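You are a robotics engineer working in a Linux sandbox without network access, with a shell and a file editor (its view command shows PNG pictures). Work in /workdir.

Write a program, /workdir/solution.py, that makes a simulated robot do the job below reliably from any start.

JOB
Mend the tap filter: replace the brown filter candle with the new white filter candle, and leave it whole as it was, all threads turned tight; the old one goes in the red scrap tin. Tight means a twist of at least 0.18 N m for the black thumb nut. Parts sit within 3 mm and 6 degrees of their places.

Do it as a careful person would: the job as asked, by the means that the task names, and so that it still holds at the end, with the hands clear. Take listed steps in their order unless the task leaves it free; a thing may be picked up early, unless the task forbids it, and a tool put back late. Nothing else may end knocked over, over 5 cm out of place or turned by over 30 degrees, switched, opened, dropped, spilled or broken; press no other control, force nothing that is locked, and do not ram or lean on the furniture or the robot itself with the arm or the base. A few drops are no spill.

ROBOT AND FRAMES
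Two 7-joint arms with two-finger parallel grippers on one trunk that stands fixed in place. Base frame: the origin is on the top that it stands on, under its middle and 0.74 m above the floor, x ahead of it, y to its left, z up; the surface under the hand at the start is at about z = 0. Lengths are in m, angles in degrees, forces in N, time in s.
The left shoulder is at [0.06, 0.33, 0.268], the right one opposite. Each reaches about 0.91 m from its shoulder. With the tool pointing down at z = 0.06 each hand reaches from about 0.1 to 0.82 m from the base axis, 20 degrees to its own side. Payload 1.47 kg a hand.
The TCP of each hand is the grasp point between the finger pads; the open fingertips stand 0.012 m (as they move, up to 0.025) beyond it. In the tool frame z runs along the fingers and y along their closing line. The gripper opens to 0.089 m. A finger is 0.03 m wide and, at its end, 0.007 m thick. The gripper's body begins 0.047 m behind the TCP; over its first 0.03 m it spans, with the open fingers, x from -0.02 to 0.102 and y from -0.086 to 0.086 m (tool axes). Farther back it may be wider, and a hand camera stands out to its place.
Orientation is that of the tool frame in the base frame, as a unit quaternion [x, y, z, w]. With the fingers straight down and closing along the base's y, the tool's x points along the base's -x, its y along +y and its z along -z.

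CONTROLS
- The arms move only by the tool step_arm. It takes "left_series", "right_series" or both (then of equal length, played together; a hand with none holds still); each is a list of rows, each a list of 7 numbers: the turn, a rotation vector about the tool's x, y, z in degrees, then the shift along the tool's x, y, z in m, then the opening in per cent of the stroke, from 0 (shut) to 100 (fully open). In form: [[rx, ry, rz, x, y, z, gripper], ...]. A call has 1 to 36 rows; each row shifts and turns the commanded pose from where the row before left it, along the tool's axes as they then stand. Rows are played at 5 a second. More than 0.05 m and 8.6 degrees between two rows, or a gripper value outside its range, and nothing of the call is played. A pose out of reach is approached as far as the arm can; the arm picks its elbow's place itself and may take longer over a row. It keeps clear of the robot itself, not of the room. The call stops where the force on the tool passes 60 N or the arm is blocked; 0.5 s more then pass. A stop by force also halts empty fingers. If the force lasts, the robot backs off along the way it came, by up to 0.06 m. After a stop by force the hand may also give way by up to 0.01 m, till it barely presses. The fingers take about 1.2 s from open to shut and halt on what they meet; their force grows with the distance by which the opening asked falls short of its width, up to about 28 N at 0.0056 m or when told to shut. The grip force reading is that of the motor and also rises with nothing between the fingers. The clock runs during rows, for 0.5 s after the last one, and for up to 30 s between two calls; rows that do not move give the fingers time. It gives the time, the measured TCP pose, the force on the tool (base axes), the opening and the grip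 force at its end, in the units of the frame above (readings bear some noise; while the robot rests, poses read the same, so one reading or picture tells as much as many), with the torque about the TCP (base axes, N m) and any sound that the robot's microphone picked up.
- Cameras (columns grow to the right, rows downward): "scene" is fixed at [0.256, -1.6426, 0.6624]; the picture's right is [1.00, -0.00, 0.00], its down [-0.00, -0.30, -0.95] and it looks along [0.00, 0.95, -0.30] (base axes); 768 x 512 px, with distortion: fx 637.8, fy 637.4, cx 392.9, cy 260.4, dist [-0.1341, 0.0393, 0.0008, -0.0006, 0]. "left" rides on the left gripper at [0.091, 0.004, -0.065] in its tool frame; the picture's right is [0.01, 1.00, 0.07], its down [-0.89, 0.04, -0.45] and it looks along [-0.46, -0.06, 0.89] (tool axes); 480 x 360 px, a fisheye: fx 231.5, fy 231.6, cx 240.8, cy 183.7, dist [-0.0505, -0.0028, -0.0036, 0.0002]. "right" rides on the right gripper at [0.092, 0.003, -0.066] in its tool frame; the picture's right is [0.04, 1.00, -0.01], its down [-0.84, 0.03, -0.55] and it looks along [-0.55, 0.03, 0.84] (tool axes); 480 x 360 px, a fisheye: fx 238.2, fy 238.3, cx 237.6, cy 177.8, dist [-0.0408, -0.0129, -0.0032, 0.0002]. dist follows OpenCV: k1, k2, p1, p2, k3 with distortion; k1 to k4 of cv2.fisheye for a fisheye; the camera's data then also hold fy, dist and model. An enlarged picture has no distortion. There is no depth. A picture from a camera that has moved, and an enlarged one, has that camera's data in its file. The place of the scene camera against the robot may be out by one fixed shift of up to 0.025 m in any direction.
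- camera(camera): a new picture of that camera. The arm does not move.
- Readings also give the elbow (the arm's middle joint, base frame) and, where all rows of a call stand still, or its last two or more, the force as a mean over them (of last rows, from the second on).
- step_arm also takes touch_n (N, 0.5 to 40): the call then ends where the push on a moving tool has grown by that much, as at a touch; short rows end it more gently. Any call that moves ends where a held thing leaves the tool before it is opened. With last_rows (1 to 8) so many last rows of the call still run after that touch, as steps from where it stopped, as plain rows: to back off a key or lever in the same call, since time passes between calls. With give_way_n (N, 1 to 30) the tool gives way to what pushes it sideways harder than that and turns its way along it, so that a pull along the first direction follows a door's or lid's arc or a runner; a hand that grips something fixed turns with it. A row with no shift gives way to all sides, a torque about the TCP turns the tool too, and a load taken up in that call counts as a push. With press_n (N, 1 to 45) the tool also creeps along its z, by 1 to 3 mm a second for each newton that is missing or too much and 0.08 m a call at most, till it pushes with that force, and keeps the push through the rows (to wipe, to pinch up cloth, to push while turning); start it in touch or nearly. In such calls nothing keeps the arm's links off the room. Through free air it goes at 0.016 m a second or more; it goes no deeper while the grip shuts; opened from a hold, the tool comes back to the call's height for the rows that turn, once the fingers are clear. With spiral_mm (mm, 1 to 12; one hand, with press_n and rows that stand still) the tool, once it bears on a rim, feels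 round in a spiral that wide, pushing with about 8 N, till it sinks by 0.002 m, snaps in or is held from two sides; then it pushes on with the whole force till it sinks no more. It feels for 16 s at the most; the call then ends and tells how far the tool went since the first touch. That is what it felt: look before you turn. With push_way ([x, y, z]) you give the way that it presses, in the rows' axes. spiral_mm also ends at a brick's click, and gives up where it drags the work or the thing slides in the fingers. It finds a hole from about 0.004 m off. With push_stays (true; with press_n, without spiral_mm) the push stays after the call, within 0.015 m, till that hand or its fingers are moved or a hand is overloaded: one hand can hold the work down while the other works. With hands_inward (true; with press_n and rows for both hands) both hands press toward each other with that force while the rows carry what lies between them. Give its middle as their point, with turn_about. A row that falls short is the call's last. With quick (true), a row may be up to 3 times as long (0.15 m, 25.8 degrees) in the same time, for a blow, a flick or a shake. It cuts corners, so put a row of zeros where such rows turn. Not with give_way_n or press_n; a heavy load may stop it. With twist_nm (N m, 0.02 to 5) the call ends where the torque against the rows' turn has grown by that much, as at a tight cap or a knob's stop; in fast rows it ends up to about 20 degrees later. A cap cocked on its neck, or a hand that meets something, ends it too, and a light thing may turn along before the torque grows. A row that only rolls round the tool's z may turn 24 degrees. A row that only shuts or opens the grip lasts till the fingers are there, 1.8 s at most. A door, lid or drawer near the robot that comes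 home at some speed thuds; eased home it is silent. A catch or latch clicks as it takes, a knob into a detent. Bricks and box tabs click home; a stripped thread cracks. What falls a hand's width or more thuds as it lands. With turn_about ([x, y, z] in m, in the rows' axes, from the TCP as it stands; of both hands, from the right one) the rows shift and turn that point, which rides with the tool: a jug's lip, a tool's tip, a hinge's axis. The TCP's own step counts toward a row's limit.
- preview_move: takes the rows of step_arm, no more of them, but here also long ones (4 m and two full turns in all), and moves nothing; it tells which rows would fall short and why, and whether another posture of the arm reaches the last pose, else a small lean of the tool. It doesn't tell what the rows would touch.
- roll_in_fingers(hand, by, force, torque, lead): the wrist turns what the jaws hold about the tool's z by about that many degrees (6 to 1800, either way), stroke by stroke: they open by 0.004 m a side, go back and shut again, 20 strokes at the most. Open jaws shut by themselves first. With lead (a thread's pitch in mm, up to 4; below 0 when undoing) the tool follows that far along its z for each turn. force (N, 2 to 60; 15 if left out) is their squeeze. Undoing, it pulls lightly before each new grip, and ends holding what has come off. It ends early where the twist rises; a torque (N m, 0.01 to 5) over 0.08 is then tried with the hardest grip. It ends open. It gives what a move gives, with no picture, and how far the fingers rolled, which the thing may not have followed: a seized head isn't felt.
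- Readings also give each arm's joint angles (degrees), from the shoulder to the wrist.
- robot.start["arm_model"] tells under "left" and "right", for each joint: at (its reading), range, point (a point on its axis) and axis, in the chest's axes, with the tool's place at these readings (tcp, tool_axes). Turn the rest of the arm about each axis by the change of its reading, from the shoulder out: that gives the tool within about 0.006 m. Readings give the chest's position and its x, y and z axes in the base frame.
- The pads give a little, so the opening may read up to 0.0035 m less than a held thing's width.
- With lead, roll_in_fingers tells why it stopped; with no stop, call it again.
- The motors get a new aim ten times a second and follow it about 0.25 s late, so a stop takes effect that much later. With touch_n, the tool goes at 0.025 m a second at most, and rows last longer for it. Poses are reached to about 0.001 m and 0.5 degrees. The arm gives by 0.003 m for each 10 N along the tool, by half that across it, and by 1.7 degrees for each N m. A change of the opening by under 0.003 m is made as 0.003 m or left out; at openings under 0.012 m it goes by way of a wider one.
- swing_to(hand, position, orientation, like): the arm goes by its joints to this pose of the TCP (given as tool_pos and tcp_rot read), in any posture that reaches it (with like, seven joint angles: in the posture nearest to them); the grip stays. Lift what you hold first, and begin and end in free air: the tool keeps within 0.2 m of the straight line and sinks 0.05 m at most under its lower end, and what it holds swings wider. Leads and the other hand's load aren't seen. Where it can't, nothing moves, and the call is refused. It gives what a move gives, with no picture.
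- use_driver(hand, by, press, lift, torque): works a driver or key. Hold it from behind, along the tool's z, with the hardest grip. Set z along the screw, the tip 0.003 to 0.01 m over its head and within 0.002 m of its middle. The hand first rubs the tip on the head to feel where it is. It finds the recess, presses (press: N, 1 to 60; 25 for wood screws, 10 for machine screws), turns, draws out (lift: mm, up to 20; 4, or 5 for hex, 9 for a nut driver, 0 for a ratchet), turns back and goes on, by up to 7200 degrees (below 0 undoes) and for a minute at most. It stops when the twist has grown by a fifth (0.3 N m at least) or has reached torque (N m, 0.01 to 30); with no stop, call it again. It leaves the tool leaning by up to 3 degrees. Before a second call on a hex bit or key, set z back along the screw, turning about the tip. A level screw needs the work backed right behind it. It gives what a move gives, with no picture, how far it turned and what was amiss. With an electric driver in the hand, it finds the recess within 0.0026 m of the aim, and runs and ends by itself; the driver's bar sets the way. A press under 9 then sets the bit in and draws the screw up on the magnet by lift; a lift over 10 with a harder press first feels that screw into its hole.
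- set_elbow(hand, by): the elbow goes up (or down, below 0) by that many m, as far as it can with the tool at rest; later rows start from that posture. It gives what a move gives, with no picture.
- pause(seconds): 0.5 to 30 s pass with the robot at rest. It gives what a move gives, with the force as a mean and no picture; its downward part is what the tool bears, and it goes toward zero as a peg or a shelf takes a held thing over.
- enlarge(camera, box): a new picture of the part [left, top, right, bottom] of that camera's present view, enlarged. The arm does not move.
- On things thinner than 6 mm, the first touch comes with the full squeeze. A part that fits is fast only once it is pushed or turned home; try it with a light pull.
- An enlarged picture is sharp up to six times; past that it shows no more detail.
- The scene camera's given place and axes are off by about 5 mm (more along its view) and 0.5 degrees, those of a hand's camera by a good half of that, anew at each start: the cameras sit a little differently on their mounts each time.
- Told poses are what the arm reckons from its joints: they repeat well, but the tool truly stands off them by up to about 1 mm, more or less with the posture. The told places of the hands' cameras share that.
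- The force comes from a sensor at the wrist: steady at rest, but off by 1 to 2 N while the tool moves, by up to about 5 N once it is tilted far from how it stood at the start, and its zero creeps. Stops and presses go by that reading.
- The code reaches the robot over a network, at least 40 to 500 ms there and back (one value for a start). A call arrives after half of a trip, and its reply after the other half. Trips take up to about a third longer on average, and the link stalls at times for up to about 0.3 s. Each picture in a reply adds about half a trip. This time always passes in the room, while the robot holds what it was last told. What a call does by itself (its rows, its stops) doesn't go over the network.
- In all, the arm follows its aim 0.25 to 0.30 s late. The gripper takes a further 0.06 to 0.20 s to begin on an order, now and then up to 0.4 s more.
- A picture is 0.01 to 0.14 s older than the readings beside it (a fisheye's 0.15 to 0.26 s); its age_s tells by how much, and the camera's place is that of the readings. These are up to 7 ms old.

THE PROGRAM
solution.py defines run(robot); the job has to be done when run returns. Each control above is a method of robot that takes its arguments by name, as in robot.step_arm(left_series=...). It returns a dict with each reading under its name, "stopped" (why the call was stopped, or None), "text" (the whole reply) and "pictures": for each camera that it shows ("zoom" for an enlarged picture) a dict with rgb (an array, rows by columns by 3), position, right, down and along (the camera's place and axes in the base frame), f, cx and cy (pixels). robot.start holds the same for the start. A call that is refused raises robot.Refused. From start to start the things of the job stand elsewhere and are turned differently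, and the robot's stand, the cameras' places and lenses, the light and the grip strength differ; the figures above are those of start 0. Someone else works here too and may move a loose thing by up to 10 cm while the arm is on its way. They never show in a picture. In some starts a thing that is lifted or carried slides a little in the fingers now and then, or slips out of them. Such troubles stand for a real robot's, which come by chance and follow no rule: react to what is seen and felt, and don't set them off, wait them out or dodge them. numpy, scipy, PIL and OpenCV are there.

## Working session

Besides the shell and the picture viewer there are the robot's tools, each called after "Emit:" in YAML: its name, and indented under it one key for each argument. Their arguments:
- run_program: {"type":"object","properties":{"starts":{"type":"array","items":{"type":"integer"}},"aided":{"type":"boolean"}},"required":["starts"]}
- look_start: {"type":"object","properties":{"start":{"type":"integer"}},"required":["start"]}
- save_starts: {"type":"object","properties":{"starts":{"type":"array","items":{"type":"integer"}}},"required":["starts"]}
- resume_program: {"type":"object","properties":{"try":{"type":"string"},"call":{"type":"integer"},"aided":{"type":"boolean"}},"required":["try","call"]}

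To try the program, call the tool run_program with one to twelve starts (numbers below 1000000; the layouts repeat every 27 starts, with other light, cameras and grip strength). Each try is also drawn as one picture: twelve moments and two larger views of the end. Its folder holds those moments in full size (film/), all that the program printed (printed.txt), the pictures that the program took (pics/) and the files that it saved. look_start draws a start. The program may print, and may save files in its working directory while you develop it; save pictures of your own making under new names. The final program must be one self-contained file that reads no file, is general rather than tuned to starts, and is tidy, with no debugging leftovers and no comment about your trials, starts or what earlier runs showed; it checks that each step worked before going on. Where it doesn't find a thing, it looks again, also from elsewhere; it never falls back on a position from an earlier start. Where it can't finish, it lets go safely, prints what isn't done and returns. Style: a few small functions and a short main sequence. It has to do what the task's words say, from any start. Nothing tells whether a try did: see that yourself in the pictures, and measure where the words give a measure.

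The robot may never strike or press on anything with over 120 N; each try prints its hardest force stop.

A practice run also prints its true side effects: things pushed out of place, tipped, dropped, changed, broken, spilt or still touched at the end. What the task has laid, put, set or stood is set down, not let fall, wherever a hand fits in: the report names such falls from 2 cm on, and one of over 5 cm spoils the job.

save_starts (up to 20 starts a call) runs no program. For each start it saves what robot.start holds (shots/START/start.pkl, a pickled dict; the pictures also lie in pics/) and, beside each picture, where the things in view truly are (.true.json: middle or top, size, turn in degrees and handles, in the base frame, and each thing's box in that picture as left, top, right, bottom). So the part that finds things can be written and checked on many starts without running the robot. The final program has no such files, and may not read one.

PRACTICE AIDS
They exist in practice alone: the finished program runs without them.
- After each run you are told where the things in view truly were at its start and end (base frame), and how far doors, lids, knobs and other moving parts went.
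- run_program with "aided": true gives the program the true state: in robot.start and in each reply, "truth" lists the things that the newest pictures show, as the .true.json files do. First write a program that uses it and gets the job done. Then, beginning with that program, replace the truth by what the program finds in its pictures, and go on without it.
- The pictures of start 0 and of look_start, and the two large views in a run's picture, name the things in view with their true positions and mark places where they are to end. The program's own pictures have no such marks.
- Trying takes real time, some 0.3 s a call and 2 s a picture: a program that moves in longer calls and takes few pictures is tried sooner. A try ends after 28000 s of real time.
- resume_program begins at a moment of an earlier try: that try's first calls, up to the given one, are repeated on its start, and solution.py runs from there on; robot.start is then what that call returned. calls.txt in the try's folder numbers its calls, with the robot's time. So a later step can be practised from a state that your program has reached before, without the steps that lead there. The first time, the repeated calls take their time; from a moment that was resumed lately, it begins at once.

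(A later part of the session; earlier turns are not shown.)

View /workdir/v/a.png

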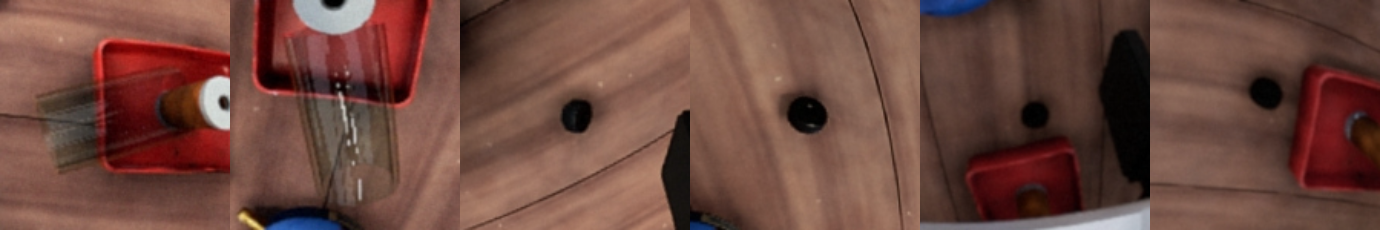

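```bash
cd /workdir && ls && cat build.sh && wc -l src/* && cat src/d_hand.py
```

```text
body.py
build.sh
dev.py
e1.py
e2.py
e3.py
e4.py
jstat.py
kin.py
lg.sh
lib0.py
meas.py
mkfault.py
mock.py
montage.py
pics
runs
shots
show_truth.py
solution.py
src
src_010
src_011
src_012
src_013
start0
stats.py
sub.py
t1.py
t10.py
t11.py
t12.py
t13.py
t14.py
t15.py
t16.py
t17.py
t18.py
t19.py
t2.py
t20.py
t21.py
t22.py
t23.py
t24.py
t25.py
t3.py
t4.py
t5.py
t6.py
t7.py
t8.py
t9.py
v
#!/bin/bash
cd /workdir
if [ "$1" = final ]; then cat src/[a-y]_*.py > solution.py; else cat src/[a-y]_*.py src/z_dev.py $@ > solution.py; fi
python3 -c "import ast;ast.parse(open('solution.py').read());exec(open('solution.py').read())"; wc -l solution.py; date
  116 src/a_geom.py
  199 src/b_vision.py
   50 src/c_table.py
  181 src/d_hand.py
  216 src/e_bench.py
  215 src/f_find.py
  313 src/g_job.py
  105 src/z_dev.py
   40 src/zz_fault.py
   12 src/zz_tmp.py
 1447 total
# ---------------------------------------------------------------- one arm

class Hand:
    """Moves one arm and works its camera. aim is the commanded pose, load the part held, hold its pose in the tool."""

    def __init__(self, robot, side):
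        self.robot, self.side, self.reading = robot, side, robot.start
        self.name, self.sense = f"{side} hand", 1 if side == "left" else -1
        self.shoulder = np.add(robot.start["chest position"], robot.start["arm_model"][side]["point"][0])
        self.aim, self.opening, self.resting = self.tool, STROKE, False
        self.load, self.hold, self.missed = None, None, []
        self.correction, self.measured = np.eye(4), False
        self.first_view = self.view(robot.start["pictures"][side])

    def read(self, name):
        return np.array(self.reading[f"{self.side}_{name}"])

    @property
    def tool(self):
        return pose(self.read("tool_pos"), Rotation.from_quat(self.read("tcp_rot")).as_rotvec(degrees=True))

    @property
    def wrist(self):
        """The last joint's angle, counted like a heading."""
        return self.sense * self.read("joint angles")[6]

    def to_flange(self, tool):
        return transform(tool, -.247 * UP) - self.shoulder

    def wrist_at(self, tool):
        return wrapped(heading_of(tool) - bearing(self.to_flange(tool)) - 180)

    def strain(self, tool):
        """A cost of a pose: about 1 where the arm is nearly stretched, folded, wound up or at the other shoulder."""
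        span = self.to_flange(tool)
        along = span @ tool[:3, 2]
        stretch = np.hypot(along, np.sqrt(span @ span - along ** 2) - .076)
        gaps = norm(transform(tool, np.outer((0, 1), CAMERA))[:, :2] - self.shoulder[:2] * (1, -1), axis=1)
        return ((max(stretch - .57, .22 - stretch, 0) / .06) ** 4 + (self.wrist_at(tool) / 160) ** 8
                + sum((np.maximum(.26 - gaps, 0) / .08) ** 4)
                + 20 * sum(norm((tool - missed)[:2] * (1, 1, 2, 15)) < 1.1 for missed in self.missed))

    def play(self, steps, **options):
        """Play steps, given in the tool's frame. True if the call was stopped."""
        for done in range(0, len(steps), 36):
            chunk = steps[done:done + 36]
            percent = 100 * np.clip(self.opening / STROKE, 0, 1)
            rows = [np.r_[turn_of(step), step[:3, 3], percent].round(6).tolist() for step in chunk]
            self.reading = self.robot.step_arm(**{f"{self.side}_series": rows}, **options)
            self.aim = np.linalg.multi_dot([self.aim, *chunk])
            error = inv(self.aim) @ self.tool
            astray = self.reading["stopped"] or norm(error[:3, 3]) > .004 or norm(turn_of(error)) > 2
            self.aim = self.aim @ part_of(error, 1 if astray else .25)
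            if self.load and self.read("grip_width") < self.opening + .005:
                lost, self.load = self.load, None
                lost.frame = self.tool @ self.hold
                raise Setback(f"the {lost.name} left the fingers")
            if self.reading["stopped"]:
                return True
        return False

    def follow(self, poses, pace=.04, **options):
        """Go through the poses along straight lines, by at most pace a row. True if stopped."""
        steps, here = [], self.aim
        for target in poses:
            start, whole = here, inv(here) @ target
            count = int(max(norm(whole[:3, 3]) / pace, norm(turn_of(whole)) / 8.4)) + 1
            for share in np.arange(1, count + 1) / count:
                steps.append(inv(here) @ start @ part_of(whole, share))
                here = here @ steps[-1]
        return self.play(steps, **options)

    def move(self, *poses, pace=.04):
        """Go through the poses. If that fails, note it and go back."""
        path = [self.aim, *poses]
        if self.follow(poses, pace) or norm((self.tool - poses[-1]) * (1, 1, 1, 10)) > .15:
            self.missed.append(poses[-1])
            reached = np.argmin([norm((self.tool - tool) * (1, 1, 1, 10)) for tool in path[:-1]])
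            self.follow(path[max(reached - 1, 0)::-1], pace)
            raise Setback(f"the {self.name} did not get where it was sent")

    def feel(self, target, force=4, pace=.005):
        """Go slowly toward the target. True if something was touched on the way."""
        return self.follow([target], pace, touch_n=force)

    def descend(self, target):
        """Go over the target and feel the way down to it. If that fails, note it and go up again."""
        above = at_height(target, self.aim[2, 3])
        self.move(above)
        self.feel(target)
        if self.tool[2, 3] > target[2, 3] + .007:
            self.missed.append(target)
            self.follow([above], .012)
            raise Setback(f"the {self.name} met something on its way down")

    def roll(self, angle, advance, pace=23.9, **options):
        """Turn about the fingers' axis, clockwise from above, and advance along it. True if stopped."""
        count = int(abs(angle) / pace) + 1
        return self.play([pose(UP * advance / count, UP * angle / count)] * count, **options)

    def jaws(self, opening):
        self.opening = opening
        self.play([np.eye(4)])

    def grip(self, part, lean=0):
        """Shut the fingers on a part and give way to it if it pushes them sideways."""
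        before = self.read("force")
        self.jaws(part.span(lean) - .012)
        if abs(self.read("grip_width") - part.span(lean)) > .0045:
            raise Setback(f"the fingers did not get hold of the {part.name}")
        push = (self.read("force") - before) * (1, 1, 0)
        if norm(push) > 2:
            self.follow([pose(np.clip(push, -6, 6) * .00025) @ self.aim])

    def release(self):
        part, self.load = self.load, None
        part.frame, part.astray = self.tool @ self.hold, False
        self.jaws(self.opening + .032)

    def overhead(self, direction, distance, wrist=0):
        """A pose high above the table, at that direction and distance from the shoulder."""
        position = transform(pose(self.shoulder, UP * direction), X * distance + UP * .1)
        return tool_pose(position, direction + 180 + wrist)

    def swing(self, target):
        """Go by the joints, with the elbow up, from one high pose to another."""
        shoulder, wrist = (self.sense * np.array([-bearing(self.to_flange(target)), self.wrist_at(target)])).tolist()
        self.reading = self.robot.swing_to(hand=self.side, like=[shoulder, -30, 0, 110, 0, 95, wrist],
                                           position=target[:3, 3].tolist(),
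                                           orientation=Rotation.from_matrix(target[:3, :3]).as_quat().tolist())
        self.aim, self.resting = self.tool, False

    def view(self, picture):
        in_front = [(self.tool @ self.hold, self.load.radius, self.load.height)] if self.load else []
        return View(picture, self.tool, self.read("grip_width"), self.correction, in_front)

    def look(self):
        self.reading = self.robot.pause(seconds=.5)
        return self.view(self.robot.camera(camera=self.side)["pictures"][self.side])

    def close_up(self, shape, frame):
        """An enlarged view of a shape at that pose."""
        corners = np.array([(x * (drum.radius + .004), y * (drum.radius + .004), z) for drum in shape
                            for x, y in ((1, 0), (0, 1), (-1, 0), (0, -1), *product((-.7, .7), repeat=2))
                            for z in (drum.low, drum.high)])
        pixels = self.first_view.project(transform(self.first_view.tool @ inv(self.tool) @ frame, corners))
        size = self.first_view.size
        half = np.clip(np.ptp(pixels, axis=0).max() / 2 + 8, 50, size.min() / 2 - 1)
        middle = np.clip((pixels.min(axis=0) + pixels.max(axis=0)) / 2, half, size - half)
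        box = np.r_[middle - half, middle + half].astype(int).tolist()
        return self.view(self.robot.enlarge(camera=self.side, box=box)["pictures"]["zoom"])


def hand_balls(opening):
    """The hand as balls (x, y, z, radius) in the tool's frame: fingers, knuckles, body, wrist and camera."""
    balls = [(0, 0, z, .048) for z in (-.09, -.14, -.19, -.24)] + [(*CAMERA, .025), (.06, 0, -.1, .03)]
    for side in (-1, 1):
        balls += [(0, side * (opening / 2 + .002), fingertip(opening) - .015, .015),
                  (0, side * (opening / 2 + .025), -.045, .022)]
    return np.array(balls)


def overlaps(tool, balls, obstacles):
    """How deep each ball is in each obstacle, a post (x, y, top, radius): from the side and from above."""
    centres = transform(tool, balls[:, :3])
    return (balls[:, 3:] + obstacles[:, 3] - norm(centres[:, None, :2] - obstacles[:, :2], axis=2),
            balls[:, 3:] + obstacles[:, 2] - centres[:, 2:])


def lift_needed(sideways, downward, margin=.015):
    """How far the balls would have to rise to clear the obstacles by a margin."""
    return np.where(sideways > -margin, downward + margin, 0).max(initial=0)


def crowding(tool, balls, obstacles):
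    """A cost of a pose for coming near the obstacles; tall ones and deep overlaps count more."""
    sideways, downward = overlaps(tool, balls, obstacles)
    lifts = np.array([lift_needed(sideways, downward, margin) for margin in (0, .015, .03)])
    depths = np.where(downward > 0, sideways, 0).max(axis=1, initial=0)
    return ((lifts > 0) + 3 * np.minimum(lifts, .3)) @ (20, 2, .2) + 4000 * depths @ depths
```

```bash
cd /workdir && cat src/e_bench.py src/f_find.py
```

```text
# ---------------------------------------------------------------- the bench and what is on it

WAIST = .55


class Part:
    """A part of the filter: its seat's height on the foot, and the width and height at which the fingertips take it."""

    def __init__(self, name, shape, colour, seat, width, fingers):
        self.name, self.shape, self.colour = name, shape, colour
        self.seat, self.width, self.fingers = seat, width, fingers
        self.frame, self.astray, self.false_finds = None, False, []

    def rescale(self, scale):
        self.shape = sized(self.shape, scale)
        self.seat, self.width, self.fingers = self.seat * scale, self.width * scale, self.fingers * scale

    @property
    def radius(self):
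        return max(drum.radius for drum in self.shape)

    @property
    def height(self):
        return max(drum.high for drum in self.shape)

    @property
    def middle(self):
        return transform(self.frame, UP * self.height / 2)

    @property
    def fallen(self):
        return self.frame is not None and tilt_of(self.frame[:3, 2]) > 45

    @property
    def long(self):
        return self.height > 2 * self.radius

    def alike(self, frame):
        """That pose and, for a long part that lies, the same from its other end."""
        lies = self.long and tilt_of(frame[:3, 2]) > 45
        return [frame, frame @ pose(UP * self.height, Y * 180)] if lies else [frame]

    def span(self, lean):
        return self.width if lean < 90 else 2 * self.radius - .0005

    def hold(self, lean=0):
        """Its pose in the tool when it is taken with the fingers leaning that much from its axis.

        Taken from the side (90) or from below (180), it is left free above its waist.
        """
        waist, usual = self.height * WAIST, max(self.fingers, .014 * np.sin(np.radians(lean))) + .004
        height, beyond = {90: (waist - .015, .008), 180: (waist, 0)}.get(lean, (usual, .004))
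        return inv(tool_pose(UP * height, 0, lean) @ pose(UP * (beyond - fingertip(self.span(lean)))))


SURVEY = [("left", (.48, .05, .42), 15, 0), ("left", (.28, .12, .42), 20, -15),
          ("right", (.48, -.28, .42), 190, -20), ("right", (.28, -.14, .42), -20, -15)]
SECOND_SURVEY = [("left", (.40, .28, .42), 190, -15), ("left", (.38, -.02, .42), 180, -15),
                 ("right", (.50, -.10, .42), -15, -10), ("right", (.36, -.36, .42), 90, -25)]
BOARD_TOP, TIN_FLOOR = .010, .004


class Bench:
    """Knows where things are and takes the hands among them. stack lists the parts on the rod."""

    def __init__(self, robot):
        self.hands = {side: Hand(robot, side) for side in ("left", "right")}
        self.troubles = Setback, robot.Refused
        self.old = Part("brown candle", CANDLE, (120, 60, 25), .037, .035, .070)
        self.new = Part("white candle", CANDLE, (220, 215, 210), .037, .035, .070)
        self.tube = Part("clear tube", TUBE, None, .031, .0555, .080)
        self.lid = Part("lid", LID, (60, 100, 165), .1287, .031, .015)
        self.nut = Part("thumb nut", NUT, (20, 20, 20), .153, .0255, .0035)
        self.parts = [self.old, self.new, self.tube, self.lid, self.nut]
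        self.stack = [self.old, self.tube, self.lid, self.nut]
        self.foot, self.scale = pose(), 1
        self.tin = self.board = self.free = self.tall = None

    @property
    def site(self):
        return self.foot[:3, 3]

    @property
    def table(self):
        return self.foot[2, 3]

    @property
    def rod_top(self):
        return self.table + ROD_TOP * self.scale

    @property
    def lid_top(self):
        return raised(self.foot, self.lid.seat + self.lid.height)

    def from_rod(self, place):
        return norm((place - self.site)[:2])

    def other(self, hand):
        return next(each for each in self.hands.values() if each is not hand)

    def hand_for(self, place):
        return min(self.hands.values(), key=lambda hand: norm(place - hand.shoulder))

    def holder(self, part):
        return next((hand for hand in self.hands.values() if hand.load is part), None)

    def frame_of(self, part):
        return raised(self.foot, part.seat) if part in self.stack else part.frame

    def loose(self, *but):
        return [part for part in self.parts if part not in (*self.stack, *but) and not self.holder(part)]

    def scrapped(self, part):
        return part is self.old and part in self.loose() and norm((part.middle - self.tin)[:2]) < .04

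    def filter_shape(self):
        """The foot with the parts on it, less the edges that are faint or whose height is unsure."""
        shape = sized(FOOT, self.scale)
        for part in self.stack:
            plain = part is self.lid or (part is self.stack[-1] and part is not self.nut)
            shape += [drum._replace(edges=drum.edges * plain) for drum in sized(part.shape, 1, part.seat)]
        return shape

    def obstacles(self, hand, *but):
        """Posts (x, y, top, radius) for all but the given parts: the robot's own, the things', the unknown ground."""
        posts = [(0, 0, .1, .07), (-.01, 0, 1, .03), (*self.site[:2], .03, .09),
                 (*self.tin[:2], .03, .1), (*self.board[:2], .02, .13)]
        posts += [(*each.shoulder[:2], 1, .09 if each is hand else .12) for each in self.hands.values()]
        if not set(but) & {*self.stack, "rod"}:
            posts.append((*self.site[:2], ROD_TOP * self.scale, .03))
        for part in self.loose(*but):
            ends = transform(part.frame, np.outer([0, .5, 1], UP * part.height))
            posts += [(x, y, max(z - self.table, 2 * part.radius), part.radius) for x, y, z in ends]
        unknown = CELLS[::4, ::4][self.tall[::4, ::4]]
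        return np.vstack([posts, np.c_[unknown + UP * .27, np.full(len(unknown), .01)]]) + (0, 0, self.table, 0)

    def route(self, hand, target):
        """Poses on the way to the target that keep a berth round the other hand, the mast and the shoulders."""
        start, other = hand.aim, self.other(hand)
        turn = (hand.wrist_at(target) - hand.wrist
                + wrapped(bearing(hand.to_flange(target)) - bearing(hand.to_flange(start))))
        turn += wrapped(heading_of(target) - heading_of(start) - turn)
        lean, shift = turn_of(inv(pose(turn=UP * turn) @ start) @ target), (target - start)[:3, 3]
        shares = np.linspace(0, 1, int(max(norm(shift) / .025, np.hypot(turn, norm(lean)) / 8)) + 2)
        path = np.array([pose(start[:3, 3] + shift * share, UP * turn * share) @ pose(turn=turn_of(start))
                         @ pose(turn=lean * share) for share in shares])
        for point, centre, berth in ((ORIGIN, other.aim[:3, 3], .25), (ORIGIN, ORIGIN, .18),
                                     (ORIGIN, hand.shoulder, .26), (ORIGIN, other.shoulder, .26),
                                     (CAMERA, other.shoulder, .24)):
            away = (path @ (*point, 1))[:, :2] - centre[:2]
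            gaps = norm(away, axis=1)
            wanted = np.interp(shares, (0, 1), gaps[[0, -1]]) + .2 * norm(shift) * np.sin(np.pi * shares)
            path[:, :2, 3] += away * np.maximum(np.minimum(wanted, berth) / gaps - 1, 0)[:, None]
        return path

    def travel(self, hand, target):
        """Go to the target, rising over whatever is in the way of the hand or its load."""
        balls, path = hand_balls(hand.opening), self.route(hand, target)
        if hand.load:
            sag = hand.load.radius * max(np.hypot(*(tool @ hand.hold)[:2, 2]) for tool in path)
            ends = transform(hand.hold, np.outer([hand.load.radius - sag, hand.load.height], UP))
            balls = np.vstack([balls, np.c_[ends, [hand.load.radius] * 2]])
        obstacles = np.array([(0, 0, self.table, 2), *(post for post in self.obstacles(hand) if post[2] < .5)])
        lifts = ndimage.maximum_filter1d([lift_needed(*overlaps(tool, balls, obstacles)) for tool in path], 3)
        hand.move(*map(raised, path, lifts), pace=.03 if hand.load else .048)
        if lifts[-1]:
            hand.descend(target)

    def gate(self, hand, tool):
        """The high pose by which the hand comes to a place on the bench or leaves it."""
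        for direction in np.linspace(bearing(hand.to_flange(tool)), 60 * hand.sense, 12):
            gate = hand.overhead(direction, .28, np.clip(hand.wrist_at(tool), -140, 140))
            if norm((gate - self.other(hand).aim)[:2, 3]) > .33 and norm(gate[:2, 3]) > .2:
                break
        return gate

    def rest(self, hand):
        """Take a hand up and out of the way. With shut fingers it first backs off what it presses on."""
        if hand.resting:
            return
        if hand.aim[2, 3] < .12 and not hand.opening:
            hand.follow([raised(hand.aim, .011), backed(hand.aim)], .012)
        if hand.aim[2, 3] < .35:
            self.travel(hand, self.gate(hand, hand.aim))
        hand.swing(hand.overhead(60 * hand.sense, .42))
        hand.resting = True

    def bring(self, hand, target, alone=True):
        if alone:
            self.rest(self.other(hand))
        if hand.resting:
            hand.swing(self.gate(hand, target))
        self.travel(hand, target)

    def stance(self, hand, part, frame, hold, lift, *but):
        """The cost and the tool pose of the best way to have a part at that pose, turned anyhow about its axis."""
        balls, obstacles = hand_balls(part.width + .02), self.obstacles(hand, part, *but)
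        tools = [frame @ pose(turn=UP * spin) @ inv(hold) for spin in range(0, 360, 15)]
        return min(((hand.strain(tool) + hand.strain(raised(tool, lift)) + crowding(tool, balls, obstacles)
                     + 8 * abs(tool[2, 1]) + 1000 * (abs(tool[2, 1]) > .3 or tool[2, 2] > -.5)
                     + abs(hand.wrist_at(tool) - hand.wrist) / 2000, tool) for tool in tools), key=first)

    def look_round(self, hand, place):
        """Take the hand's camera round a place and yield a view from each side."""
        hand.opening = hand.opening if hand.load else STROKE
        for wrist, lean, height in ((120, 0, .27), (40, -25, .21), (-40, 10, .215), (-120, 0, .215)):
            balls, obstacles, options = hand_balls(hand.opening), self.obstacles(hand, "rod"), []
            for shift, share in product(grid(.16, .04), (1, .5, 0)):
                tool = tool_pose(shift + (*place[:2], self.table + height),
                                 bearing(place - hand.shoulder) + 180 + wrist, lean * share)
                cost = hand.strain(tool) + crowding(tool, balls, obstacles) + 20 * norm(shift) - share / 2
                options.append((cost, tool))
            self.bring(hand, min(options, key=first)[1])
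            yield hand.look()


# ---------------------------------------------------------------- finding and measuring

def survey(bench):
    """Look over the table from above for the filter, the white candle, the tin and free room."""
    for hand in sorted(bench.hands.values(), key=lambda hand: -hand.sense * hand.aim[1, 3]):
        hand.move(raised(hand.aim, max(.38 - hand.aim[2, 3], 0)))
        bench.rest(hand)
    views = []
    for outlooks in (SURVEY, SECOND_SURVEY):
        for side, *place in outlooks:
            hand = bench.hands[side]
            bench.rest(bench.other(hand))
            hand.swing(tool_pose(*place))
            views.append(hand.look())
        if read_survey(bench, views):
            return
    raise Setback("the filter, the white candle and the tin were not all found")


def read_survey(bench, views):
    bench.free = np.any([ndimage.binary_opening(ndimage.binary_closing(table_colours(view, 0)[1]), iterations=2)
                         for view in views], axis=0)
    places = [place for place in CELLS[16:160:12, 8::12].reshape(-1, 3) if bench.free[cells_near(place, .09)].any()]
    score, bench.foot = search(views, bench.filter_shape(), [pose(place) for place in places], grid(.03, .003))
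    tins = [tin for tin in (find_tin(view, 0) for view in views) if tin is not None]
    if score < .55 or not tins:
        return False
    bench.tin = min(tins, key=lambda tin: norm(tin - bench.site))
    known = bench.free | cells_near(bench.tin, .1) | cells_near(bench.site, .09)
    bench.tall = distance_to(distance_to(known) > .075) < .075
    room = distance_to(bench.tall | cells_near(bench.site, .04)) > .035
    frames = [pose(place + UP * .006) for place in places if room[cell_of(place)]]
    score, bench.new.frame = search(views, CANDLE, frames, grid(.03, .003))
    bench.board = bench.new.middle
    return score > .55


def touch_table(bench):
    """Feel how high the table is, at a free spot near the filter."""
    hand, spot = bench.hand_for(bench.site), Part("bare spot", [Drum(0, 0, 0)], None, 0, 0, 0)
    place = parking_place(bench, hand)
    low = bench.stance(hand, spot, pose(place), spot.hold(), .05)[1]
    hand.opening = 0
    bench.bring(hand, raised(low, .06))
    if not is_bare(bench, hand.look(), place) or abs(lower(hand, raised(low, -.005))) > .011:
        bench.free &= ~cells_near(place, .04)
        raise Setback("the table was not felt where it should be")
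    bench.foot[2, 3] = hand.tool[2, 3] - fingertip(0)
    bench.new.frame[2, 3] = bench.table + BOARD_TOP


def measure(bench, hand):
    """Look at the filter from several sides: for its place and size, and for how the camera sits on the hand."""
    if hand.measured:
        return
    views = []
    for view in bench.look_round(hand, bench.site):
        spot_filter(bench, hand, view)
        views.append(hand.close_up(bench.filter_shape(), bench.foot))
    found = fit(views, bench.filter_shape(), bench.foot, (.005, .005, .0003), camera=(.004, .3), reach=.006,
                scale=.002 if bench.other(hand).measured else .03)
    if found.support < .45:
        raise Setback("the filter could not be measured")
    bench.foot, bench.scale = found.frame, bench.scale * found.scale
    hand.correction, hand.measured = found.correction, True
    for part in bench.parts:
        part.rescale(found.scale)


def spot_filter(bench, hand, view):
    """Find the filter roughly in a whole picture; if it is gone, look round for it."""
    shape = bench.filter_shape()
    score, frame = search([view], shape, [bench.foot], grid(.012, .001))
    if score < .5:
        views = list(bench.look_round(hand, bench.site))
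        score, frame = search(views, shape, [pose(shift) @ bench.foot for shift in grid(.12, .04)], grid(.02, .002))
        if score > .5:
            bench.foot = frame
        raise Setback("the filter is not where it was")
    bench.foot = frame


def locate_filter(bench, hand, view):
    spot_filter(bench, hand, view)
    shape = bench.filter_shape()
    found = fit([hand.close_up(shape, bench.foot)], shape, bench.foot, (.003, .003, 0))
    if found.support < .35:
        raise Setback("the filter does not look as it should")
    bench.foot = found.frame


def level_doubt(frame):
    """How far, along its own axes, a part that rests on a known ground may be off."""
    return np.where(abs(frame[2, :3]) > .7, .0008, .003)


def locate(bench, hand, part):
    """Measure the exact place of a part that is about where it was."""
    view = hand.look()
    if part in bench.stack:
        return locate_filter(bench, hand, view)
    frames = part.frame, search([view], part.shape, [part.frame], grid(.012, .001))[1]
    view = hand.close_up(part.shape, part.frame)
    found = best_fit(view, part.shape, frames, level_doubt(part.frame))
    if found.support < (.22 if part.fallen else .34):
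        part.astray = True
        raise Setback(f"the {part.name} is not where it was")
    part.frame = found.frame


def resting_poses(bench, part, place):
    """The poses in which a part may have come to rest at a place: on an end, on its side, or propped on an edge."""
    grounds = [0] + [height for height, middle, radius in (
        (BOARD_TOP, bench.board, .14), (TIN_FLOOR, bench.tin, .08), (FOOT_TOP, bench.site, .07))
        if norm((place - middle)[:2]) < radius]
    level, propped = ((0, 90), (70,)) if part.long else ((0, 90, 180), (25, 155))
    ways = list(product(grounds, level))
    if any(norm((place - middle)[:2]) < .13 for middle in (bench.tin, bench.site)):
        ways += product([0], propped)
    for ground, tilt in ways:
        tilted = pose(turn=Y * tilt) @ pose(-UP * part.height / 2)
        height = bench.table + ground + abs(tilted[2, :3]) @ (part.radius, 0, part.height / 2)
        for heading in range(0, 360, 24 if tilt == 90 else 15) if tilt % 180 else [0]:
            yield pose((*place[:2], height), UP * heading) @ tilted


def has_room(bench, part, frame):
    """Whether a part can be at that pose, for all the other things."""
    middle = transform(frame, UP * part.height / 2)
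    on_foot = middle[2] - bench.table > .025 + (part.height / 2 if frame[2, 2] > .7 else part.radius)
    return (bench.from_rod(middle) > (.02 if on_foot else .07) and not bench.tall[cell_of(middle)]
            and all(norm((middle - other.middle)[:2]) > other.radius + .01 for other in bench.loose(part))
            and all(norm(middle - false_find) > .025 for false_find in part.false_finds[-2:]))


def likeness(part, views, frame):
    """What speaks for a part being at that pose, besides its outline: its colour, and that it stands upright."""
    points = transform(frame, UP * part.height / 2) + grid(.6, .3) * part.radius
    colour = np.median([view.sample(view.picture["rgb"], view.project(points[None])) for view in views], axis=(0, 1, 2))
    return .05 * (frame[2, 2] > .98) - (norm(colour - part.colour) / 500 if part.colour else 0)


def likeliest_pose(bench, part, spots, views, close_ups):
    """The score and the pose, near the spots or down on the rod, in which the pictures show a part best."""
    matches = [search(views, part.shape, [frame], grid(.02, .002), 3)
               for spot in spots for frame in resting_poses(bench, part, spot)]
    matches = [(score + likeness(part, views, frame), frame)
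               for score, frame in matches if has_room(bench, part, frame)]
    frames = [frame for _, frame in sorted(matches, key=first)[-60:]]
    if not frames or all(other.seat != part.seat for other in bench.stack):
        frames.append(raised(bench.foot, part.seat))
    fits = [fit(close_ups, part.shape, frame, level_doubt(frame), tilt=(4, 4), reach=.004) for frame in frames]
    rated = [(found.support + likeness(part, views, found.frame), found.frame) for found in fits]
    return max(rated, key=lambda each: each[0] + search(views, part.shape, each[1:], grid(.001, .001), 3)[0])


def seek(bench, part):
    """Look round for a part that has fallen or been moved, then see from close by which way up it is."""
    place = transform(pose(part.middle, UP * 137 * len(part.false_finds)), X * .12 * bool(part.false_finds))
    hand = bench.hand_for(place)
    measure(bench, hand)
    views = list(bench.look_round(hand, place))
    score, foot = search(views, bench.filter_shape(), [bench.foot], grid(.025, .001), 3)
    if score > .55:
        bench.foot = foot
    frame = likeliest_pose(bench, part, place + grid(.16, .04), views, views)[1]
    middle = transform(frame, UP * part.height / 2)
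    pairs = [(view, hand.close_up(part.shape, frame)) for view in bench.look_round(hand, middle)]
    score, frame = likeliest_pose(bench, part, [middle], *zip(*pairs))
    if score < .38:
        part.false_finds.append(middle)
        raise Setback(f"the {part.name} was not found")
    part.frame = min(part.alike(frame), key=lambda each: norm((each - part.frame)[:2, 3]))
    part.astray, part.false_finds = False, []
    if bench.from_rod(part.middle) < .008 and not part.fallen:
        bench.stack.append(part)
    elif tilt_of(part.frame[:3, 2]) < 5:
        part.frame = pose(part.frame[:3, 3])


def check_hold(hand, view):
    """Measure how the part sits in the fingers: about as it was taken, or slid and swivelled."""
    part, held = hand.load, hand.tool @ hand.hold
    frames = [hand.tool @ pose(UP * .012, Y * angle) @ pose(UP * -.012) @ hand.hold for angle in range(-15, 16, 3)]
    shifts = grid(.012, .001)[:, [0, 2, 1]] @ hand.tool[:3, :3].T
    moved = search([view.unmasked()], part.shape, frames, shifts)[1]
    view = hand.close_up(part.shape, moved).unmasked()
    sight = (moved - view.camera)[:3, 3]
    kept = best_fit(view, part.shape, [held @ pose(X * shift) for shift in (0, -.002, .002)],
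                    (.002, .0003, .001), tilt=(.1, .2), reach=.0015)
    slid = best_fit(view, part.shape, [pose(sight * share) @ moved for share in (0, -.02, .02)],
                    (.002, .0003, .002), tilt=(.3, 2), reach=.0015)
    found = slid if slid.support > kept.support + .08 else kept
    if found.support > .3:
        hand.hold = inv(hand.tool) @ found.frame


def parking_place(bench, hand):
    """A free spot near the filter that the hand reaches with ease."""
    taken = ~bench.free | cells_near(bench.site, .09) | cells_near(bench.tin, .09) | cells_near(bench.board, .12)
    for part in bench.loose():
        taken |= cells_near(part.middle, .045)
    cost = (cells_from(bench.site) + 20 * np.maximum(.05 - distance_to(taken), 0)
            + 2 * np.maximum(.1 - distance_to(bench.tall | cells_near(ORIGIN, .08)), 0)
            + 10 * np.maximum(abs(cells_from(hand.shoulder) - .45) - .17, 0)
            + 10 * np.maximum(.28 - cells_from(bench.other(hand).shoulder), 0))
    return CELLS[np.unravel_index(cost.argmin(), cost.shape)] + UP * bench.table


def is_bare(bench, view, place):
    seen, wood, *_ = table_colours(view, bench.table)
    spot = cells_near(place, .04) & seen
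    return wood[spot].sum() >= .6 * spot.sum()
```

```bash
cd /workdir && cat src/g_job.py
```

```text
# ---------------------------------------------------------------- handling

def reach_for(bench, hand, part, lean=0):
    """Bring the open fingers over the part and look at it. Gives the pose for gripping it."""
    measure(bench, hand)
    hand.opening, frame, hold = part.span(lean) + .02, bench.frame_of(part), part.hold(lean)
    grasp = bench.stance(hand, part, frame, hold, clearance(bench, frame[:3, 3]))[1]
    top = bench.rod_top if part in bench.stack else frame[2, 3] + part.height
    bench.bring(hand, at_height(grasp, top + .045))
    locate(bench, hand, part)
    return bench.frame_of(part) @ inv(frame) @ grasp


def clearance(bench, place):
    """How far a part at that place has to rise to come off the rod, or else off its peg or the table."""
    return bench.rod_top - place[2] + .016 if bench.from_rod(place) < .01 else .035


def choose_hold(bench, part, goal, leans):
    """The hand, the lean of its fingers and the part's pose that suit both its place and its goal."""
    options = []
    for hand, lean, (doubt, frame) in product(bench.hands.values(), leans, enumerate(part.alike(bench.frame_of(part)))):
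        cost = bench.stance(hand, part, frame, part.hold(lean), clearance(bench, frame[:3, 3]))[0]
        if goal is not None:
            cost += bench.stance(hand, part, pose(goal), part.hold(lean), clearance(bench, goal) + .01, "rod")[0]
        options.append((cost + 3 * doubt + abs(lean) / 60 + .2 * hand.resting - .2 * hand.measured, hand, lean, frame))
    return min(options, key=first)[1:]


def take(bench, part, goal=None, leans=(0,)):
    """Pick up a part. Gives the hand that has it."""
    if bench.holder(part):
        return bench.holder(part)
    hand, lean, part.frame = choose_hold(bench, part, goal, leans)
    grasp = reach_for(bench, hand, part, lean)
    part.astray, hand.opening = True, part.span(lean) + .012
    hand.descend(grasp)
    hand.grip(part, lean)
    hand.load, hand.hold = part, part.hold(lean)
    lift = clearance(bench, bench.frame_of(part)[:3, 3])
    if part in bench.stack:
        bench.stack.remove(part)
    hand.move(raised(hand.aim, .003), raised(hand.aim, lift), pace=.012)
    return hand


def hover(bench, hand, place, height, *but):
    """Carry the held part, upright, to that height over a place, and look."""
    bench.bring(hand, raised(bench.stance(hand, hand.load, pose(place), hand.hold, height, *but)[1], height))
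    view = hand.look()
    check_hold(hand, view)
    return view


def upright_at(hand, place):
    """The tool pose, nearest to the present one, that has the held part standing at a place."""
    return pose(place, UP * heading_of(hand.aim @ hand.hold)) @ inv(hand.hold)


def lower(hand, target):
    """Go straight down to about the target, till the hand bears. Gives how far above the target that was."""
    hand.move(at_height(target, hand.aim[2, 3]))
    if hand.aim[2, 3] < target[2, 3] + .012 or not hand.feel(raised(target, .009)):
        hand.feel(raised(target, -.014), pace=.002)
    return hand.tool[2, 3] - target[2, 3]


def set_down(hand, place):
    """Stand the held part at a place and let go. False if something is in the way."""
    part = hand.load
    if lower(hand, upright_at(hand, place)) > .006:
        hand.move(raised(hand.aim, .03))
        return False
    hand.release()
    part.frame = pose(place)
    hand.move(raised(hand.aim, .04))
    return True


def hand_over(bench, giver):
    """Pass a part that was picked up fallen to the other hand, which takes it by its top. Gives that hand."""
    part, taker = giver.load, bench.other(giver)
    hold = pose(UP * max(part.height * WAIST + .002 - part.fingers, 0)) @ part.hold()
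    bench.bring(giver, tool_pose((.32, 0, .35), 90 * taker.sense, -90) @ hold @ inv(giver.hold))
    check_hold(giver, giver.look())
    taker.opening, held = part.width + .02, giver.tool @ giver.hold
    bench.bring(taker, held @ inv(hold) @ pose(UP * -.08), alone=False)
    taker.feel(held @ inv(hold), 6)
    taker.grip(part)
    giver.release()
    taker.load, taker.hold, part.astray = part, inv(taker.tool) @ held, True
    taker.move(taker.aim @ pose(UP * -.15), pace=.03)
    return taker


def park(bench, hand):
    if hand.hold[2, 2] > -.5:
        hand = hand_over(bench, hand)
    place = parking_place(bench, hand)
    if not (is_bare(bench, hover(bench, hand, place, .035), place) and set_down(hand, place)):
        bench.free &= ~cells_near(place, .02)
        raise Setback(f"the spot for the {hand.load.name} was not free")


def seat(hand, height):
    """Lower the held part slowly till the tool is at that height, feeling round where it catches on a rim."""
    for _ in range(6):
        before = hand.tool[2, 3]
        hand.feel(at_height(hand.aim, height - .004), 5, .002)
        if hand.tool[2, 3] < height + .0035:
            return True
        if hand.tool[2, 3] > before - .001:
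            hand.play([np.eye(4)] * 2, press_n=8, spiral_mm=3)
            if hand.tool[2, 3] > before - .003:
                break
    return False


def thread_on(bench, hand):
    """Thread the held part onto the rod and lower it to its seat."""
    part = hand.load
    depth = bench.rod_top - bench.table - part.seat
    locate_filter(bench, hand, hover(bench, hand, raised(bench.foot, part.seat)[:3, 3], depth + .03, "rod"))
    target = upright_at(hand, raised(bench.foot, part.seat)[:3, 3])
    hand.move(raised(target, depth + .012), pace=.012)
    home = target[2, 3]
    if not (seat(hand, home + depth - .008) and (lower(hand, at_height(hand.aim, home)) < .003 or seat(hand, home))):
        hand.move(at_height(hand.aim, home + depth + .02), pace=.012)
        raise Setback(f"the {part.name} did not go down to its seat")
    hand.release()
    bench.stack.append(part)
    hand.move(at_height(hand.aim, bench.rod_top + .045))


# ---------------------------------------------------------------- the thumb nut

THREAD = .008                   # the nut's way from the lid to the thread's end
SWEEP, LEAD = 300, .00104       # one stroke of the wrist, and how far it takes the nut
SNUG, TIGHT = .12, .3           # twists, N m


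def steadying_pose(bench, hand):
    """A pose with the shut fingertips on the foot and the hand leaning away from the rod."""
    balls, obstacles = hand_balls(0)[:6], bench.obstacles(hand, "rod")
    home, options = bearing(hand.shoulder - bench.site), []
    for aside, roll in product(range(-40, 141, 10), (-90, 90)):
        side = home - hand.sense * aside
        spot = transform(bench.foot @ pose(turn=UP * side), np.array([.041, 0, FOOT_TOP]) * bench.scale)
        tool = tool_pose(spot + UP * .004, side + 180, 40) @ pose(-UP * fingertip(0), UP * roll)
        cost = sum(hand.strain(each) + crowding(each, balls, obstacles) for each in (tool, backed(tool)))
        options.append((cost + abs(aside - 20) / 200, tool))
    return min(options, key=first)[1]


def steady(bench, helper, worker):
    """Press the foot onto the table, so that it does not turn with the nut."""
    helper.opening, target = 0, inv(bench.foot) @ steadying_pose(bench, helper)
    bench.bring(helper, backed(bench.foot @ target), alone=False)
    locate_filter(bench, worker, worker.look())
    helper.move(raised(bench.foot @ target, .011), pace=.012)
    if abs(lower(helper, bench.foot @ target)) > .008:
        raise Setback("the foot could not be held down")
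    helper.play([np.eye(4)] * 6, press_n=20, push_stays=True, push_way=(-helper.tool[2, :3]).tolist())


def take_nut(bench):
    """Set one hand's open fingers round the nut, just over the lid, with the other hand holding the foot."""
    worker = bench.hand_for(bench.site)
    grasp = reach_for(bench, worker, bench.nut)
    steady(bench, bench.other(worker), worker)
    worker.descend(bench.lid_top @ pose(turn=UP * heading_of(grasp)) @ inv(bench.nut.hold()))
    return worker, worker.aim[2, 3]


def regrip(hand, nut, level, wrist):
    hand.jaws(nut.width + .008)
    hand.roll(hand.wrist - wrist, hand.aim[2, 3] - level)
    hand.grip(nut)


def unscrew(bench):
    """Turn the nut off its thread, till it follows a light pull off the rod."""
    nut, (worker, level) = bench.nut, take_nut(bench)
    for risen in np.arange(16) * LEAD:
        regrip(worker, nut, level + min(risen, THREAD - LEAD), -145)
        worker.roll(-SWEEP, -LEAD)
        if risen + LEAD > THREAD and not worker.feel(raised(worker.aim, .027), 6, .0012):
            worker.load, worker.hold = bench.stack.pop(), nut.hold()
            nut.seat, nut.astray = nut.seat + THREAD, True
            return
    raise Setback("the nut did not come off its thread")


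def withstands(worker, nut, level):
    regrip(worker, nut, level, 70)
    return worker.roll(70, 0, 2, twist_nm=TIGHT)


def tighten(bench):
    """Run the nut down its thread, then turn it slowly till it has twice withstood the twist."""
    worker, level = take_nut(bench)
    for stroke in range(16):
        regrip(worker, bench.nut, level, 145)
        snug = worker.roll(SWEEP, LEAD, 23.9 if stroke < 5 else 10, twist_nm=SNUG)
        if snug and all(withstands(worker, bench.nut, level) for _ in range(2)):
            return
    raise Setback("the nut did not get tight")


def check_filter(bench):
    """See that the nut has come down onto the lid."""
    let_go(bench)
    hand, shape = bench.hand_for(bench.site), bench.nut.shape
    reach_for(bench, hand, bench.nut)
    frames = [raised(bench.lid_top, gap) for gap in np.linspace(0, THREAD, 3)]
    found = best_fit(hand.close_up(shape, frames[1]), shape, frames, (.0005, .0005, .003))
    if (found.frame - bench.lid_top)[2, 3] > .003:
        raise Setback("the nut is stuck above the lid")


# ---------------------------------------------------------------- the job

def let_go(bench):
    """Open the empty hands and take them to rest; one that holds the foot down goes first."""
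    busy = [hand for hand in bench.hands.values() if not hand.resting and not hand.load]
    for hand in busy:
        if hand.opening:
            hand.jaws(min(hand.opening + .03, STROKE))
            hand.follow([hand.aim @ pose(UP * -max(bench.rod_top + .045 - hand.aim[2, 3], .04))])
    for hand in sorted(busy, key=lambda hand: hand.opening):
        bench.rest(hand)


def recover(bench, part):
    """Find a part if it has gone astray. Stand it at a free spot if it has fallen over or is hard to get at."""
    if part in bench.loose() and part.astray:
        seek(bench, part)
    if part.fallen and not bench.scrapped(part):
        leans = (45, 90) if part.long else [90 * round(tilt_of(part.frame[:3, 2]) / 90)]
        park(bench, take(bench, part, leans=leans))
    elif part is bench.nut and part in bench.loose() and bench.from_rod(part.middle) < .1:
        park(bench, take(bench, part, leans=[30]))


def take_off(bench, part):
    park(bench, take(bench, part, parking_place(bench, bench.hand_for(bench.site))))


def scrap(bench, part):
    if bench.scrapped(part):
        return
    floor = UP * (bench.table + TIN_FLOOR)
    hand = take(bench, part, bench.tin + floor, (0, -20, -35, -45))
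    views = chain([hover(bench, hand, bench.tin + floor, .04)], bench.look_round(hand, bench.tin))
    tin = next((tin for tin in (find_tin(view, bench.table) for view in views) if tin is not None), None)
    if tin is None:
        raise Setback("the tin is not in sight")
    bench.tin = tin
    if norm((hand.tool @ hand.hold)[:3, 3] - tin - floor) > .05:
        hover(bench, hand, tin + floor, .04)
    if not set_down(hand, tin + floor):
        raise Setback("the brown candle did not get down to the tin's floor")
    locate(bench, hand, part)


def put_on(bench, part):
    thread_on(bench, take(bench, part, raised(bench.foot, part.seat)[:3, 3]))


def unload(bench):
    for hand in bench.hands.values():
        if hand.load:
            park(bench, hand)


def lay_down(bench):
    """Lower what could not be parked onto whatever is below it."""
    for hand in bench.hands.values():
        if hand.load:
            hand.feel(at_height(hand.aim, bench.table))
            hand.release()


def persist(bench, step, *parts):
    """Do a step, starting it anew after a setback. True if it got done."""
    for attempt in range(10):
        try:
            if attempt:
                let_go(bench)
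            if attempt and attempt % 3 == 0:
                unload(bench)
            for part in parts:
                recover(bench, part)
            step(bench, *parts)
            return True
        except bench.troubles as trouble:
            print(f"Setback: {trouble}.")
    return False


def run(robot):
    bench = Bench(robot)
    steps = [(survey,), (touch_table,), (unscrew,),
             (take_off, bench.nut), (take_off, bench.lid), (take_off, bench.tube), (scrap, bench.old),
             (put_on, bench.new), (put_on, bench.tube), (put_on, bench.lid), (put_on, bench.nut),
             (tighten,), (check_filter,)]
    while steps and persist(bench, *steps[0]):
        del steps[0]
    for step in (unload, lay_down, let_go):
        persist(bench, step)
    for step, *parts in steps:
        print("Not done:", step.__name__.replace("_", " "), *(part.name for part in parts))
```

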